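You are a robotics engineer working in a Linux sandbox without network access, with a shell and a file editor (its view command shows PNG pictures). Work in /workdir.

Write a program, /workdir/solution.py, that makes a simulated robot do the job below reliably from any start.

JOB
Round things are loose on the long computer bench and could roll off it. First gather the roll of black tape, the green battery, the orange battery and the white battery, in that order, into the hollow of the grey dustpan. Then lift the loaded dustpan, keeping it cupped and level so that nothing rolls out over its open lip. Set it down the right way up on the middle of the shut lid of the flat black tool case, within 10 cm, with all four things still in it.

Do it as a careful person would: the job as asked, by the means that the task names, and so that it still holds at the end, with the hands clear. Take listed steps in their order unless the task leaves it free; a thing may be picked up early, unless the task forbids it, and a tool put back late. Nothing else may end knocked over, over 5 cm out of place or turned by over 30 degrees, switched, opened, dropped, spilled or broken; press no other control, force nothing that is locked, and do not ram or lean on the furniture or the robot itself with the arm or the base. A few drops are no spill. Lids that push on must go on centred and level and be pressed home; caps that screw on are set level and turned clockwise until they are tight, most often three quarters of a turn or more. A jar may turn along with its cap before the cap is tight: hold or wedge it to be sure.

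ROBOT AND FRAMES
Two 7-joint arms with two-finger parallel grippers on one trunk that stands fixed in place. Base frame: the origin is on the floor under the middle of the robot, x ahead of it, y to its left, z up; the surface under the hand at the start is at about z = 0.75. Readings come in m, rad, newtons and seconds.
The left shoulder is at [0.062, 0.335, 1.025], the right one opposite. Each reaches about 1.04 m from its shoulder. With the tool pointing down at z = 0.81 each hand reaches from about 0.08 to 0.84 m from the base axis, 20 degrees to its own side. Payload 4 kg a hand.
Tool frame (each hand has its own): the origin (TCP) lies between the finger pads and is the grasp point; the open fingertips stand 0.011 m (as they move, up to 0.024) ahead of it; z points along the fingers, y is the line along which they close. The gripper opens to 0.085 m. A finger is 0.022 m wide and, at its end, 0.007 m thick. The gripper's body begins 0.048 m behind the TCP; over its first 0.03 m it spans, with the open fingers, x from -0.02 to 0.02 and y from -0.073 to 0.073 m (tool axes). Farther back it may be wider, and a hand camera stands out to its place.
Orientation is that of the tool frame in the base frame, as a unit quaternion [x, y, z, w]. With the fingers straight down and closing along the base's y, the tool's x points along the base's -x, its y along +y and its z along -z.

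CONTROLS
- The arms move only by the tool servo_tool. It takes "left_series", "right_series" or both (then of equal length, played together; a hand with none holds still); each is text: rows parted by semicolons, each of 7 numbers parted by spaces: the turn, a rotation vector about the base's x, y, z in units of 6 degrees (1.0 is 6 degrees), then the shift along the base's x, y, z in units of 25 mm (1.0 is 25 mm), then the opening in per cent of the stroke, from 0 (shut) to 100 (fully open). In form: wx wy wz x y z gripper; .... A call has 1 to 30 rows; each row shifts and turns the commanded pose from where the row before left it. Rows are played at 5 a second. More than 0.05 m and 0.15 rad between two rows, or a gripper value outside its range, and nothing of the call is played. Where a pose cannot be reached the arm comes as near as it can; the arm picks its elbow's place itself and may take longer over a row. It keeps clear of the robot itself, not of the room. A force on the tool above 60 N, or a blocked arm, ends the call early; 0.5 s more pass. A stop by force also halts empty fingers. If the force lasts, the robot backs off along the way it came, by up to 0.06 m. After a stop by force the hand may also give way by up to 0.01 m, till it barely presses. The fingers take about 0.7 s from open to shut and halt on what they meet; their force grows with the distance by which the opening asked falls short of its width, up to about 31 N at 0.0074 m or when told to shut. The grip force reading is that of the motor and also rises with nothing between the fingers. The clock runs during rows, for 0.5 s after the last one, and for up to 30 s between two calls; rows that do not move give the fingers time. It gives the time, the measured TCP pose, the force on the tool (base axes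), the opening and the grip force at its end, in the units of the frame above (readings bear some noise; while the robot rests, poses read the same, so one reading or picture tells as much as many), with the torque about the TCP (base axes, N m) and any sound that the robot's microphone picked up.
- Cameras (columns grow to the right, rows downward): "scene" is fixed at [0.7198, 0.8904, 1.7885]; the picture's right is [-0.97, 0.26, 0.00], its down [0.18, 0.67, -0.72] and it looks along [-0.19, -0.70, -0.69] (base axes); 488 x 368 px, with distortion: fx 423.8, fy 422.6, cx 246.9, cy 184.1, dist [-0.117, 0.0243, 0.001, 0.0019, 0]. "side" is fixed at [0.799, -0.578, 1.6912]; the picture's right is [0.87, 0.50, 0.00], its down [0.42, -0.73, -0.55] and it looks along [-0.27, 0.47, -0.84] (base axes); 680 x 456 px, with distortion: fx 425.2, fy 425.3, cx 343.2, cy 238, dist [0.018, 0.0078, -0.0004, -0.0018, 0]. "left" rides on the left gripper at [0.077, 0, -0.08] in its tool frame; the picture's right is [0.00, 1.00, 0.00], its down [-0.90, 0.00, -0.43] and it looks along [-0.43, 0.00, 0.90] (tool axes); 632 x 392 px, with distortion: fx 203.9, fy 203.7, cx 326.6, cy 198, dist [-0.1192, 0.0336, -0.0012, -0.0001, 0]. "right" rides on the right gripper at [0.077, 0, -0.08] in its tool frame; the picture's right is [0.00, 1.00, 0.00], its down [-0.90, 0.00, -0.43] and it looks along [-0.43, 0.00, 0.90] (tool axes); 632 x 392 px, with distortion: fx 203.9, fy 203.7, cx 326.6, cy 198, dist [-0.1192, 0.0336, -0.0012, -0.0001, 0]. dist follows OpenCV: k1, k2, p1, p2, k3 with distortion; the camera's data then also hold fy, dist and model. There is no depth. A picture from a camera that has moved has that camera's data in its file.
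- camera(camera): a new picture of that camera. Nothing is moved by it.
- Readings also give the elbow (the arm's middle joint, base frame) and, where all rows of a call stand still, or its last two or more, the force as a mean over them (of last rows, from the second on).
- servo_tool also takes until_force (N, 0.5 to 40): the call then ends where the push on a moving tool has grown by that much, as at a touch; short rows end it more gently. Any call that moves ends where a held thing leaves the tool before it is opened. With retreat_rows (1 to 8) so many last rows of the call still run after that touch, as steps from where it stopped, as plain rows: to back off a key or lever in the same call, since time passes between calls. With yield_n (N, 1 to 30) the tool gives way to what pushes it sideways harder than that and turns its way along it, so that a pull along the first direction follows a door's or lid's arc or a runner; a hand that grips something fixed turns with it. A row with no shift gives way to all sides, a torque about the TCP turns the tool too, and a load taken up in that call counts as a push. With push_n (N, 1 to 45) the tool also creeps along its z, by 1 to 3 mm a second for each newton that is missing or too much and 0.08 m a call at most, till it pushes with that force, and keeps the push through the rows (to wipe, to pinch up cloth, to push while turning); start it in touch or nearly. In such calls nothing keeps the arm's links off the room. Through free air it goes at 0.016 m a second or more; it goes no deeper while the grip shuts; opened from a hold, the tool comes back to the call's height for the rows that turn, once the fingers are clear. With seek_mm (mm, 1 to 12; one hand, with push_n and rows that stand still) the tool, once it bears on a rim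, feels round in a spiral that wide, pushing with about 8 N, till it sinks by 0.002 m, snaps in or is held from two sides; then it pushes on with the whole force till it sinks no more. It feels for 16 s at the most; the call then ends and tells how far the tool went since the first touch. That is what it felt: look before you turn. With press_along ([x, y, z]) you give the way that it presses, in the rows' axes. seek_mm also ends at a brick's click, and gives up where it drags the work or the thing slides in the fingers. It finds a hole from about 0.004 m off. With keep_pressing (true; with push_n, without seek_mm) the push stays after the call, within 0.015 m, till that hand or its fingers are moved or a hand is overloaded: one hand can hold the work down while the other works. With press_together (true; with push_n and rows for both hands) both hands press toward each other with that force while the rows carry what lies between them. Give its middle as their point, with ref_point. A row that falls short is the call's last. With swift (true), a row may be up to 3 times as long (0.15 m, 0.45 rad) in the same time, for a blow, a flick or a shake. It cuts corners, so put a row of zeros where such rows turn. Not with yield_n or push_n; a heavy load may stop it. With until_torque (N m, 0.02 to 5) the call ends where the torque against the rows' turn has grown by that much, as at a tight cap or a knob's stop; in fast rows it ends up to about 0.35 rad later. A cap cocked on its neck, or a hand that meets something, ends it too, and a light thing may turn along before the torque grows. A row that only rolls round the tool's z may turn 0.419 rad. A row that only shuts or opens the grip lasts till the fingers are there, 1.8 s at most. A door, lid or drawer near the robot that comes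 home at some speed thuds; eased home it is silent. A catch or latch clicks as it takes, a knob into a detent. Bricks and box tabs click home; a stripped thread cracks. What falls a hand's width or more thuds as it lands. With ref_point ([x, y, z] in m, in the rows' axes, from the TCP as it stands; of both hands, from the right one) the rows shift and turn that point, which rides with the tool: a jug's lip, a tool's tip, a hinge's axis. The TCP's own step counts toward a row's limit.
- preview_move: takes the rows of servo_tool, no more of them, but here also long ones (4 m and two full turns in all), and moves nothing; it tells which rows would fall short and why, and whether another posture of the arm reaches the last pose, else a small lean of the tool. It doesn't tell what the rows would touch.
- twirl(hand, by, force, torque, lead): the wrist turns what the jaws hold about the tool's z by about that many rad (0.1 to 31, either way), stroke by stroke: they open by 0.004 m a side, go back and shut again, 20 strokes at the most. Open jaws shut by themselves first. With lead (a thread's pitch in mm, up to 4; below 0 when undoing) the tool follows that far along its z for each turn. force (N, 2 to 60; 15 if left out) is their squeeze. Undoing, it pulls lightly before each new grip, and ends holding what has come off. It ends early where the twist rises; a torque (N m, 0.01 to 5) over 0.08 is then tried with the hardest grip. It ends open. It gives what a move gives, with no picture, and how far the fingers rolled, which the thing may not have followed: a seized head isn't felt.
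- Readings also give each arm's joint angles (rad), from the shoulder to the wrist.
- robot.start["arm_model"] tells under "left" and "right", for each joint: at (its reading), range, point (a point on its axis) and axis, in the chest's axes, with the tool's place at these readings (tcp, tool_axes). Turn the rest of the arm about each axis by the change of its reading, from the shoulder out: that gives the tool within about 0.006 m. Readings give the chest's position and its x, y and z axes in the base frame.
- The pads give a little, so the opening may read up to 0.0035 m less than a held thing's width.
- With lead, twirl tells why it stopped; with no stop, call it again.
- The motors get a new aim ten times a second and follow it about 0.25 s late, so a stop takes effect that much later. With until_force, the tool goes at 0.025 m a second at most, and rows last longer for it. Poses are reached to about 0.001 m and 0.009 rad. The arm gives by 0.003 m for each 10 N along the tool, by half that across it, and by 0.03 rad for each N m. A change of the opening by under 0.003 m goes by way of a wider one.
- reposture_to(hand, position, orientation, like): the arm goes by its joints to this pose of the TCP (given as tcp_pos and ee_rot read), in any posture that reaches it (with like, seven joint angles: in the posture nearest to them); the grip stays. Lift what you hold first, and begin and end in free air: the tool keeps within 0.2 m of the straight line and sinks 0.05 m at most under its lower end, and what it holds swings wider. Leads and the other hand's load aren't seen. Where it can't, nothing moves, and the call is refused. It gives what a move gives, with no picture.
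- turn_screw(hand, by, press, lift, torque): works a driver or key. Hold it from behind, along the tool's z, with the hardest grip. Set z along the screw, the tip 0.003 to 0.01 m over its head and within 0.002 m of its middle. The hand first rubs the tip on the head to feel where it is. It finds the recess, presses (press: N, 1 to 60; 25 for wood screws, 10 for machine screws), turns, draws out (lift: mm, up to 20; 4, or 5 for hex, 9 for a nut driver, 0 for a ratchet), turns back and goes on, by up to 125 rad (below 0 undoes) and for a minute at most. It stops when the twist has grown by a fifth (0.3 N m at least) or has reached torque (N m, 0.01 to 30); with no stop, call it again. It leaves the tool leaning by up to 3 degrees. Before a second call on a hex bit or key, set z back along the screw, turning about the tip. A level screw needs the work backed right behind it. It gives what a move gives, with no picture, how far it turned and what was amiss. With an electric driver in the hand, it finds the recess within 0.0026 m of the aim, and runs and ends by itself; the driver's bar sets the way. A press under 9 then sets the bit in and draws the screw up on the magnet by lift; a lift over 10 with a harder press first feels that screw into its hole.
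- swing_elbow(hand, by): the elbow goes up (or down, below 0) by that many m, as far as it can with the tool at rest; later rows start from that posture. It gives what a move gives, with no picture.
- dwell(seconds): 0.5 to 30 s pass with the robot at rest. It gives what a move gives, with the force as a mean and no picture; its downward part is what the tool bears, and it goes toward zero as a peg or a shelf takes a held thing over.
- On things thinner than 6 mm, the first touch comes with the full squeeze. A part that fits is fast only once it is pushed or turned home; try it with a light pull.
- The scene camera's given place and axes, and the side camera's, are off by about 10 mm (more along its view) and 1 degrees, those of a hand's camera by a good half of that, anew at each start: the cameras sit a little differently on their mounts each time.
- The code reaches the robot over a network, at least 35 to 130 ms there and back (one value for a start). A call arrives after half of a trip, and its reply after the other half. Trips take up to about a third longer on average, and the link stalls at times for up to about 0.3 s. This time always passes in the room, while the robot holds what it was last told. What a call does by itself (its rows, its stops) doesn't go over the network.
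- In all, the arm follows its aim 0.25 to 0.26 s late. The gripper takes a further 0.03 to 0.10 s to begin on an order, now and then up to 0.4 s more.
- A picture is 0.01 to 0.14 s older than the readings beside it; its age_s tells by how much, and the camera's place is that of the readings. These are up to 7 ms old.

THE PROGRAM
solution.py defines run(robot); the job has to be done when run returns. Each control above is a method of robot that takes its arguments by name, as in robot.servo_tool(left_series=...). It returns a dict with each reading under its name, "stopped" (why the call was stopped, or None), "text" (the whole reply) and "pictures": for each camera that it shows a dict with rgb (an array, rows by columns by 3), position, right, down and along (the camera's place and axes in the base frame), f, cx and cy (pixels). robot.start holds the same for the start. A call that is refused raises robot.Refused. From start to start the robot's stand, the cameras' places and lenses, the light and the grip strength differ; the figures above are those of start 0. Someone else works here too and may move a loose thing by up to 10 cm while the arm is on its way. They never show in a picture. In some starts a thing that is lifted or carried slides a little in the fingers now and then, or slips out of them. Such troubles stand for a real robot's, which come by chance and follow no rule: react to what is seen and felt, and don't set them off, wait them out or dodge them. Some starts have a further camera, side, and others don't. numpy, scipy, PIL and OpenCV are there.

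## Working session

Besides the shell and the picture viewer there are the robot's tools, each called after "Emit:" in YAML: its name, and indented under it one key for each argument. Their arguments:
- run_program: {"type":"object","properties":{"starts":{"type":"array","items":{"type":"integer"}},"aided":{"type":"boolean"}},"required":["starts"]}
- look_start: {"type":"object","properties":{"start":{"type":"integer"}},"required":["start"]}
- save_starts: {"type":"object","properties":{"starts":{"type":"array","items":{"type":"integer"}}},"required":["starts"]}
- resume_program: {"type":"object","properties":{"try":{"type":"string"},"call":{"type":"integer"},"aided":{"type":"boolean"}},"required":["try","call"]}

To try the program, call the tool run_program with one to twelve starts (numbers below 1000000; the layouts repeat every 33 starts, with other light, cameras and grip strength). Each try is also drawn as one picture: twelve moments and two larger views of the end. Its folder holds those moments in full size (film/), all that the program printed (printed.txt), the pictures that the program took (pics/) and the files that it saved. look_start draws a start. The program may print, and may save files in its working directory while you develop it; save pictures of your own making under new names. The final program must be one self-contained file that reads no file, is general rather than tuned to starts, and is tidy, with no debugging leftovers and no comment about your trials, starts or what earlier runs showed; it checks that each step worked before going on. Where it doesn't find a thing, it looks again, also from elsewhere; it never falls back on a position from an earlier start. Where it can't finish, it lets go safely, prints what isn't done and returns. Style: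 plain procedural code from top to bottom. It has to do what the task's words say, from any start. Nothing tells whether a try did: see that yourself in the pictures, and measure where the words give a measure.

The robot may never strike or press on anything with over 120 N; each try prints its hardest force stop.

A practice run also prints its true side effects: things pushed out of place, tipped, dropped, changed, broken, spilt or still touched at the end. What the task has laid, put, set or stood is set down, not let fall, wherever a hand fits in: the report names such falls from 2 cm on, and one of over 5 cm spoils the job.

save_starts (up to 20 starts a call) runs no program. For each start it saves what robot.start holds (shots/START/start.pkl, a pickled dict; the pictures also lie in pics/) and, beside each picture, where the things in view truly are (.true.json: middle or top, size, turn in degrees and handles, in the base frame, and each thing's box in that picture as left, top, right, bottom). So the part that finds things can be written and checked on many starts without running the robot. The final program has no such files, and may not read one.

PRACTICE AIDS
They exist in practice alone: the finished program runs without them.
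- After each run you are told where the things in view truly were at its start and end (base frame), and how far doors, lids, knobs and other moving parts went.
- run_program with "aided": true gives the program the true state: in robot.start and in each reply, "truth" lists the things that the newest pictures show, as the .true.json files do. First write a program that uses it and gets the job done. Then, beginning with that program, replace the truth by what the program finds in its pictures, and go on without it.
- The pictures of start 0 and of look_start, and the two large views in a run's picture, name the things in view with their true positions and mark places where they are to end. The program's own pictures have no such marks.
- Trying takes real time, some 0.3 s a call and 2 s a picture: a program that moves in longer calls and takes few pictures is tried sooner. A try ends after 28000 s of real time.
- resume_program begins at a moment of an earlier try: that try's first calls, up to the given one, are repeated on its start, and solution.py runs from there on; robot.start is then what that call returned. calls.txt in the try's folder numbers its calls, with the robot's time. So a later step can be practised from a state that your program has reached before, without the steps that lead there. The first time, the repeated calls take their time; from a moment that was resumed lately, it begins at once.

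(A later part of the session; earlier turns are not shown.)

View /workdir/dev/a.png

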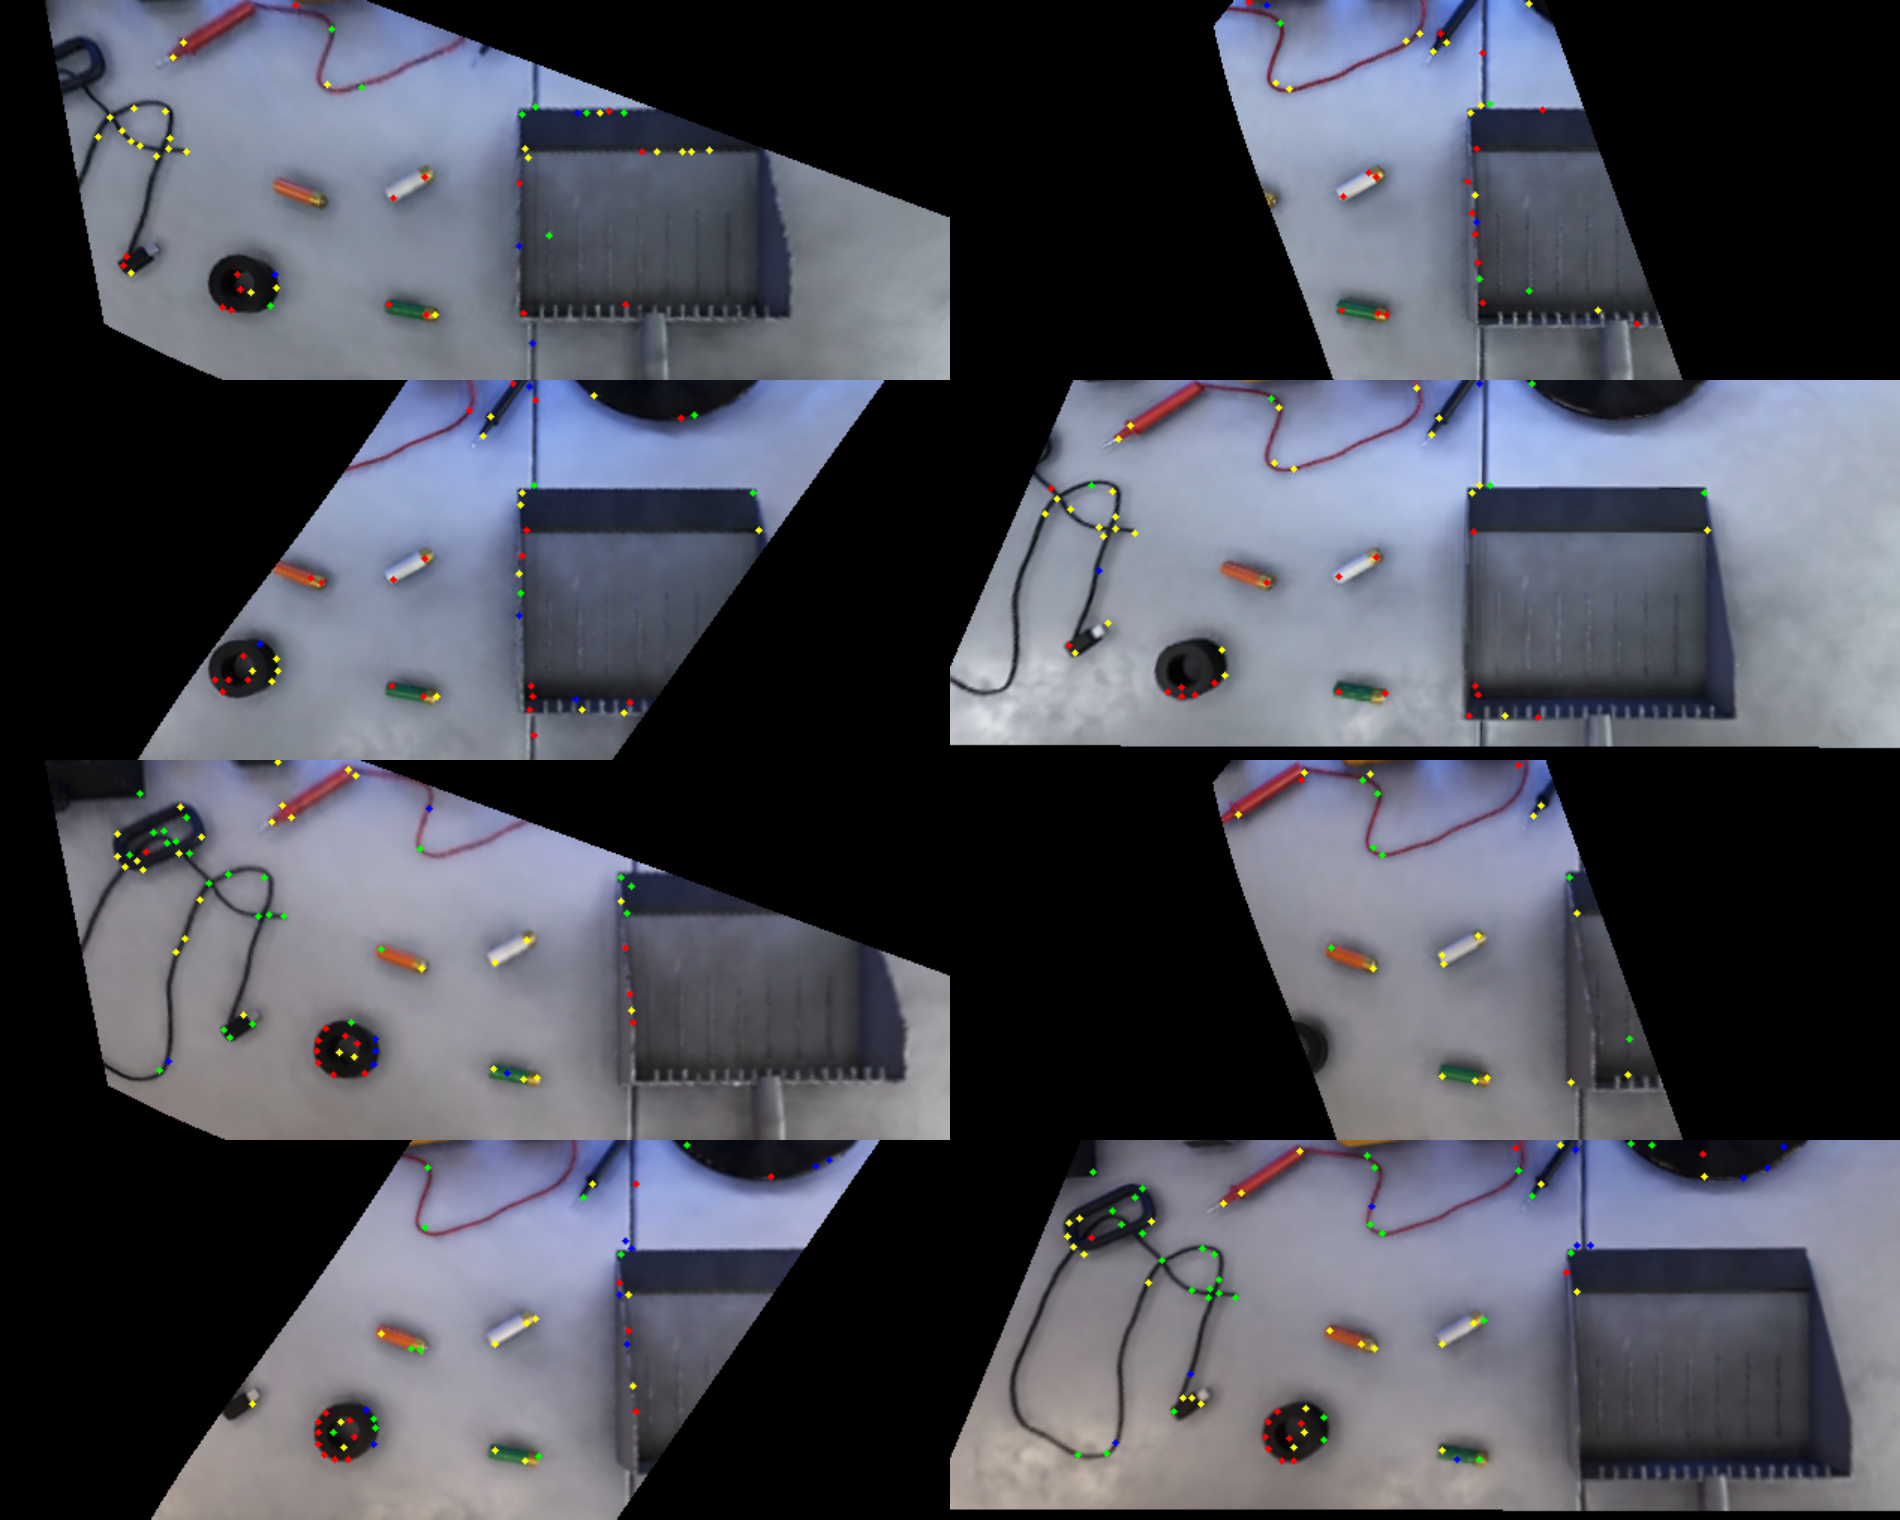

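```bash
cd /workdir && ls && ls dev runs && wc -l dev/p1.py dev/p2.py dev/hook.py && cat dev/p1.py
```

```text
dev
pics
runs
shots
solution.py
start0
dev:
Q.pkl
a.png
b.png
build.sh
cal.py
e1.py
e2.py
e3.py
hook.py
lib0.py
lib1.py
m_left.png
m_right.png
m_scene.png
m_side.png
mont.py
ov.py
p1.py
p2.py
t2.py
t3.py
t4.py
t5.py
t6.py
t7.py
true_mounts.pkl
util.py
v1.py
v2.py

runs:
002_start0
003_start0
004_start1
004_start2
004_start3
004_start4
004_start5
004_start6
005_start15
005_start2
005_start7
005_start9
  296 dev/p1.py
  494 dev/p2.py
   52 dev/hook.py
  842 total
"""Gather the tape and the three batteries into the dustpan and set the pan on the tool case."""
import itertools
from types import SimpleNamespace

import cv2
import numpy as np
from scipy.optimize import least_squares
from scipy.spatial.transform import Rotation

LEFT, RIGHT = "left", "right"
TAPE, GREEN, ORANGE, WHITE = THINGS = ("black tape", "green battery", "orange battery", "white battery")

# Sizes in m. A pose on the bench is (x, y, yaw in degrees). The pan's origin is on the bench under the
# root of its handle; u runs from there to the lip and v to the left.
BENCH = 0.75
LID = BENCH + 0.078
CASE_LENGTH, CASE_WIDTH = 0.22, 0.21
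PAN_LENGTH, PAN_WIDTH, PAN_WALL, PAN_FLOOR = 0.2155, 0.239, 0.047, 0.003
PAN_HOLLOW, PAN_KINK, PAN_TOOTH_PITCH, HANDLE_LENGTH = 0.171, 0.059, 0.01255, 0.126
TAPE_RADIUS, TAPE_HEIGHT = 0.028, 0.019
CELL_RADIUS, CELL_LENGTH = 0.007, 0.05
PIXEL = 0.0015
DEBUG = {}


# ---------------------------------------------------------------- geometry

def ramp(value, low, high):
    return np.clip((value - low) / (high - low), 0, 1)


def heading(yaw):
    """Unit vectors ahead and to the left for this yaw."""
    c, s = np.cos(np.radians(yaw)), np.sin(np.radians(yaw))
    return np.stack([c, s], -1), np.stack([-s, c], -1)


def on_bench(pose, u, v):
    ahead, left = heading(pose[2])
    return pose[:2] + u * ahead + v * left


def in_frame(pose, place):
    ahead, left = heading(pose[2])
    return (place[..., :2] - pose[:2]) @ np.stack([ahead, left], -1)


def around(place, reach):
    return np.array([place[0] - reach, place[0] + reach, place[1] - reach, place[1] + reach])


def grid(region, z):
    x, y = np.meshgrid(np.arange(region[0], region[1], PIXEL), np.arange(region[2], region[3], PIXEL), indexing="ij")
    return np.stack([x, y, np.full_like(x, z)], -1)


def search(score, low, high, step, seeds=8):
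    """The best three parameters between low and high, and their score: a grid, then ever finer grids."""
    axes = [np.arange(a, b + s / 2, s) for a, b, s in zip(low, high, step)]
    nodes = np.stack(np.meshgrid(*axes), -1).reshape(-1, 3)
    values = np.concatenate([score(part, 1.0) for part in np.array_split(nodes, len(nodes) // 500 + 1)])
    offsets = np.array(list(itertools.product(range(-2, 3), repeat=3))) * step
    results = []
    for _ in range(seeds):
        best = nodes[values.argmax()]
        values[(abs(nodes - best) < 1.5 * np.array(step)).all(1)] = -np.inf
        for scale in (0.5, 0.25, 0.12, 0.06, 0.03):
            near = score(best + offsets * scale, scale)
            best = best + offsets[near.argmax()] * scale
        results.append((best, near.max()))
    return max(results, key=lambda result: result[1])


# ---------------------------------------------------------------- cameras

def make_view(picture, mount):
    """A picture with its camera's place corrected by the mount's turn and shift."""
    axes = np.array([picture["right"], picture["down"], picture["along"]], float).T
    view = dict(picture)
    view["position"] = np.array(picture["position"], float) + axes @ mount[3:]
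    view["axes"] = axes @ Rotation.from_rotvec(mount[:3]).as_matrix()
    view["log"] = np.log(picture["rgb"].astype(np.float32) + 12)
    return view


def sample(view, image, points):
    """The image's values at these points of the room, and which of them are in sight above the fingers."""
    local = (points - view["position"]) @ view["axes"]
    depth = np.maximum(local[..., 2], 1e-3)
    x, y = np.clip(local[..., 0] / depth, -2, 2), np.clip(local[..., 1] / depth, -2, 2)
    k1, k2, p1, p2, k3 = view["dist"][:5]
    r2 = x * x + y * y
    gain = 1 + r2 * (k1 + r2 * (k2 + r2 * k3))
    column = view["f"] * (x * gain + 2 * p1 * x * y + p2 * (r2 + 2 * x * x)) + view["cx"]
    row = view["fy"] * (y * gain + p1 * (r2 + 2 * y * y) + 2 * p2 * x * y) + view["cy"]
    seen = (depth > 0.02) & (abs(x) < 1.4) & (y < 0.16) & (row > 2) & (column > 2) & (column < image.shape[1] - 3)
    values = cv2.remap(image, column.astype(np.float32), row.astype(np.float32), cv2.INTER_LINEAR,
                       borderMode=cv2.BORDER_REPLICATE)
    return values, seen


def detail(grey, fine, broad):
    return cv2.GaussianBlur(grey, (0, 0), fine) - cv2.GaussianBlur(grey, (0, 0), broad)


def match_features(views, points, window, levels):
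    """For each pair of views, the rays (in camera axes) to the features that both show on the bench."""
    plans, masks, pairs = [], [], []
    for view in views:
        grey, seen = sample(view, view["log"].mean(2), points)
        plans.append(np.clip(128 + 150 * detail(grey, 0.8, 6), 0, 255).astype(np.uint8))
        masks.append(cv2.erode(seen.astype(np.uint8), np.ones((15, 15), np.uint8)))
    for i, j in itertools.permutations(range(len(views)), 2):
        a = cv2.goodFeaturesToTrack(plans[i], 200, 0.02, 6, mask=masks[i] & masks[j], blockSize=7)
        if a is None:
            continue
        options = dict(winSize=(window, window), maxLevel=levels)
        b, found, error = cv2.calcOpticalFlowPyrLK(plans[i], plans[j], a, None, **options)
        back, _, _ = cv2.calcOpticalFlowPyrLK(plans[j], plans[i], b, None, **options)
        good = (found[:, 0] > 0) & (np.linalg.norm(back - a, axis=2)[:, 0] < 0.5) & (error[:, 0] < 14)
        places = [points[0, 0] + np.c_[p[good, 0, ::-1] * PIXEL, np.zeros(good.sum())] for p in (a, b)]
        pairs.append((i, j, *[(p - views[k]["position"]) @ views[k]["axes"] for k, p in zip((i, j), places)]))
    return pairs


def calibrate(pictures, region):
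    """The turn and shift of a hand camera on its mount that make its pictures of the bench agree."""
    level = BENCH + 0.004
    spread = np.array([0.01] * 3 + [0.006] * 3)
    mount = np.zeros(6)
    given = [make_view(picture, mount) for picture in pictures]

    def mismatch(trial, pairs):
        turn = Rotation.from_rotvec(trial[:3]).as_matrix()
        errors = [trial / spread]
        for i, j, a, b in pairs:
            a, b = a @ (given[i]["axes"] @ turn).T, b @ (given[j]["axes"] @ turn).T
            a, b = a / -a[:, 2:], b / -b[:, 2:]
            p, q = (given[k]["position"] + given[k]["axes"] @ trial[3:] for k in (i, j))
            gap = (p + a * (p[2] - level) - q - b * (q[2] - level))[:, :2]
            parallax = (a - b)[:, :2]
            size = np.linalg.norm(parallax, axis=1) + 1e-6
            errors.append((gap[:, 0] * parallax[:, 1] - gap[:, 1] * parallax[:, 0]) / size / 0.0005)
            errors.append((gap * parallax).sum(1) / size ** 2 / 0.004)
        return np.concatenate(errors)

    for window, levels in ((21, 2), (13, 0), (11, 0)):
        pairs = match_features([make_view(picture, mount) for picture in pictures], grid(region, level), window, levels)
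        mount = least_squares(mismatch, mount, args=(pairs,), loss="cauchy", x_scale=spread,
                              f_scale=4 if levels else 1).x
    return mount


# ---------------------------------------------------------------- finding things

def likeness(view, points):
    """Plan maps of how much each place looks like each thing's coat, or like a battery's gold cap."""
    image, seen = sample(view, view["log"], points)
    coarse = np.clip(image[::3, ::3] * 72 - 178, 0, 255).astype(np.uint8)
    ground = (cv2.medianBlur(coarse, 25).astype(np.float32) + 178.5) / 72
    ground = cv2.resize(cv2.GaussianBlur(ground, (0, 0), 1.5), image.shape[1::-1])
    r, g, b = np.moveaxis(image - ground, 2, 0)
    maps = {
        TAPE: ramp(-(r + g + b) / 3, 0.25, 0.6),
        GREEN: ramp(g - np.maximum(r, b - 0.15), 0.1, 0.35),
        ORANGE: ramp(r - g, 0.25, 0.5) * ramp(g - b, -0.15, 0.05),
        WHITE: np.clip((np.minimum(np.minimum(r, g), b + 0.05) + 0.1) / 0.25, -0.5, 3),
        "gold": ramp(np.minimum(r, g) - b, 0.15, 0.45) * ramp(r - g, 0.65, 0.4) * ramp(r - g, -0.1, 0.05),
    }
    return {name: (image * seen).astype(np.float32) for name, image in maps.items()}, seen


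def mean_under(image, mask):
    return cv2.filter2D(image, -1, (mask / mask.sum()).astype(np.float32))


def strip(u, v, u0, u1, v0, v1):
    soft = PIXEL / 2
    return (ramp(u, u0 - soft, u0 + soft) * ramp(u, u1 + soft, u1 - soft)
            * ramp(v, v0 - soft, v0 + soft) * ramp(v, v1 + soft, v1 - soft))


def tape_scores(dark):
    """High where a ring is dark all the way round and its surroundings are not."""
    x, y = np.meshgrid(*[np.arange(-29, 30) * PIXEL] * 2, indexing="ij")
    radius, sector = np.hypot(x, y), np.floor(np.arctan2(y, x) * 4 / np.pi) % 8
    ring = (radius > 0.017) & (radius < TAPE_RADIUS - 0.001)
    weakest = np.min([mean_under(dark, ring & (sector == k)) for k in range(8)], axis=0)
    outside = mean_under(dark, (radius > TAPE_RADIUS + 0.001) & (radius < 0.043))
    return [weakest - 1.2 * outside], [0.0]


def battery_scores(coat, gold):
    """For each yaw, high where a coated body stands out from both flanks and ends in a gold cap."""
    x, y = np.meshgrid(*[np.arange(-24, 25) * PIXEL] * 2, indexing="ij")
    end, r = CELL_LENGTH / 2, CELL_RADIUS
    scores, yaws = [], np.arange(0, 360, 6.0)
    for yaw in yaws:
        u, v = np.moveaxis(in_frame(np.array([0, 0, yaw]), np.stack([x, y], -1)), 2, 0)
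        body = mean_under(coat, strip(u, v, -end, 0.012, -r + 0.001, r - 0.001))
        flanks = [mean_under(coat, strip(u, side * v, -end, 0.012, r, 2 * r)) for side in (-1, 1)]
        cap = strip(u, v, 0.013, end, -r, r)
        tip = mean_under(gold, cap) - mean_under(gold, strip(u, v, -end, end + r, -2 * r, 2 * r) * (1 - cap))
        scores.append(np.sqrt(np.tanh(1.3 * np.maximum(body - np.maximum(*flanks), 0)) * np.maximum(tip, 0)))
    return scores, yaws


def find_things(view, region, floor=BENCH):
    """The poses of those of the four things that lie in this region of the view."""
    margin = 40
    points = grid(region + margin * PIXEL * np.array([-1, 1, -1, 1]), floor + 0.008)
    maps, seen = likeness(view, points)
    found = {}
    for name in THINGS:
        scores, yaws = tape_scores(maps[name]) if name == TAPE else battery_scores(maps[name], maps["gold"])
        whole = cv2.getStructuringElement(cv2.MORPH_ELLIPSE, (41, 41) if name == TAPE else (25, 25))
        scores = (np.array(scores) * cv2.erode(seen.astype(np.uint8), whole))[:, margin:-margin, margin:-margin]
        k, i, j = np.unravel_index(scores.argmax(), scores.shape)
        DEBUG[name] = (scores.max(0), points[margin:-margin, margin:-margin])
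        pose = np.r_[points[i + margin, j + margin, :2], yaws[k]]
        if name == TAPE and scores[k, i, j] > 0.42:
            pose = find_outline(view, tape_outline(), around(pose, 0.005), (0, 0), floor, least=0.55)
            if pose is not None:
                found[name] = pose
        elif scores[k, i, j] > 0.5:
            found[name] = pose
            u, v = np.moveaxis(in_frame(pose, points), 2, 0)
            maps["gold"] *= 1 - strip(u, v, -0.03, 0.033, -0.012, 0.012)
    return found


def edge_rows(corners):
    """Rows of u, v, height and outward normal along a chain of edges whose darker side is on the left."""
    rows = []
    for start, end in zip(np.array(corners), np.array(corners[1:])):
        du, dv, _ = end - start
        length = np.hypot(du, dv)
        count = round(length / 0.01)
        rows += [[*(start + (k + 0.5) / count * (end - start)), dv / length, -du / length, 1] for k in range(count)]
    return rows


def pan_outline():
    """The pan's walls, the step behind its dark lip, and the light teeth along its dark back wall."""
    half = PAN_WIDTH / 2
    side = [(0.003, half, PAN_WALL), (PAN_KINK, half, PAN_WALL), (PAN_LENGTH, half, 0)]
    rows = edge_rows([(u, -v, z) for u, v, z in side] + side[::-1])
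    rows += edge_rows([(PAN_HOLLOW, half, PAN_FLOOR), (PAN_HOLLOW, -half, PAN_FLOOR)])
    for tooth, way in itertools.product(range(2, 9), (-1, 1)):
        rows.append([0.003, way * (tooth + 0.5) * PAN_TOOTH_PITCH, PAN_WALL, -1, 0, 1])
        rows.append([0.008, way * (tooth * PAN_TOOTH_PITCH + 0.0019), PAN_WALL, 0, -way, 0])
    return np.array(rows)


def tape_outline():
    outward = heading(np.arange(0, 360, 10))[0]
    return np.array([[*(TAPE_RADIUS * normal), TAPE_HEIGHT, *normal, 1] for normal in outward])


def case_outline():
    ring = [(-1, -1), (1, -1), (1, 1), (-1, 1), (-1, -1)]
    return np.array(edge_rows([(a * CASE_LENGTH / 2, b * CASE_WIDTH / 2, LID - BENCH - 0.002) for a, b in ring]))


def find_outline(view, outline, region, yaws, floor=BENCH, least=0.33):
    """The pose at which an outline is dark within and light without, or None if it fits nowhere.

    A wall that faces the camera shows its foot against the bench, any other its top.
    """
    grey = cv2.GaussianBlur(view["log"][..., :2].mean(2), (0, 0), 0.7)
    u, v, top, normal_u, normal_v, is_wall = outline.T[..., None]

    def score(poses, scale):
        ahead, left = (axis[:, None] for axis in heading(poses[:, 2]))
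        places = poses[:, None, :2] + ahead * u + left * v
        normals = ahead * normal_u + left * normal_v
        facing = ((view["position"][:2] - places) * normals).sum(-1, keepdims=True) * is_wall > 0
        heights = floor + np.where(facing, 0, top)
        offset = normals * max(0.008 * scale, 0.0015)
        inner, seen = sample(view, grey, np.concatenate([places - offset, heights], -1))
        outer, _ = sample(view, grey, np.concatenate([places + offset, heights], -1))
        return (np.tanh((outer - inner) / 0.4) * seen).sum(1) / np.maximum(seen.sum(1), 0.7 * len(outline))

    pose, value = search(score, (region[0], region[2], yaws[0]), (region[1], region[3], yaws[1]), (0.01, 0.01, 5))
    DEBUG["outline"] = value
    return pose if value > least else None


def find_bench_edge(views):
    """The x of the bench's front edge, where the brown floor and chairs give way to its pale top."""
    points = grid((0.2, 0.5, -0.5, 0.2), BENCH)
    rise = 0
    for view in views:
        blue, seen = sample(view, view["log"][..., 2].copy(), points)
        rise += (np.tanh((blue[4:] - blue[:-4]) / 0.8) * (seen[4:] & seen[:-4])).sum(1)
    return points[2 + rise.argmax(), 0, 0]
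```

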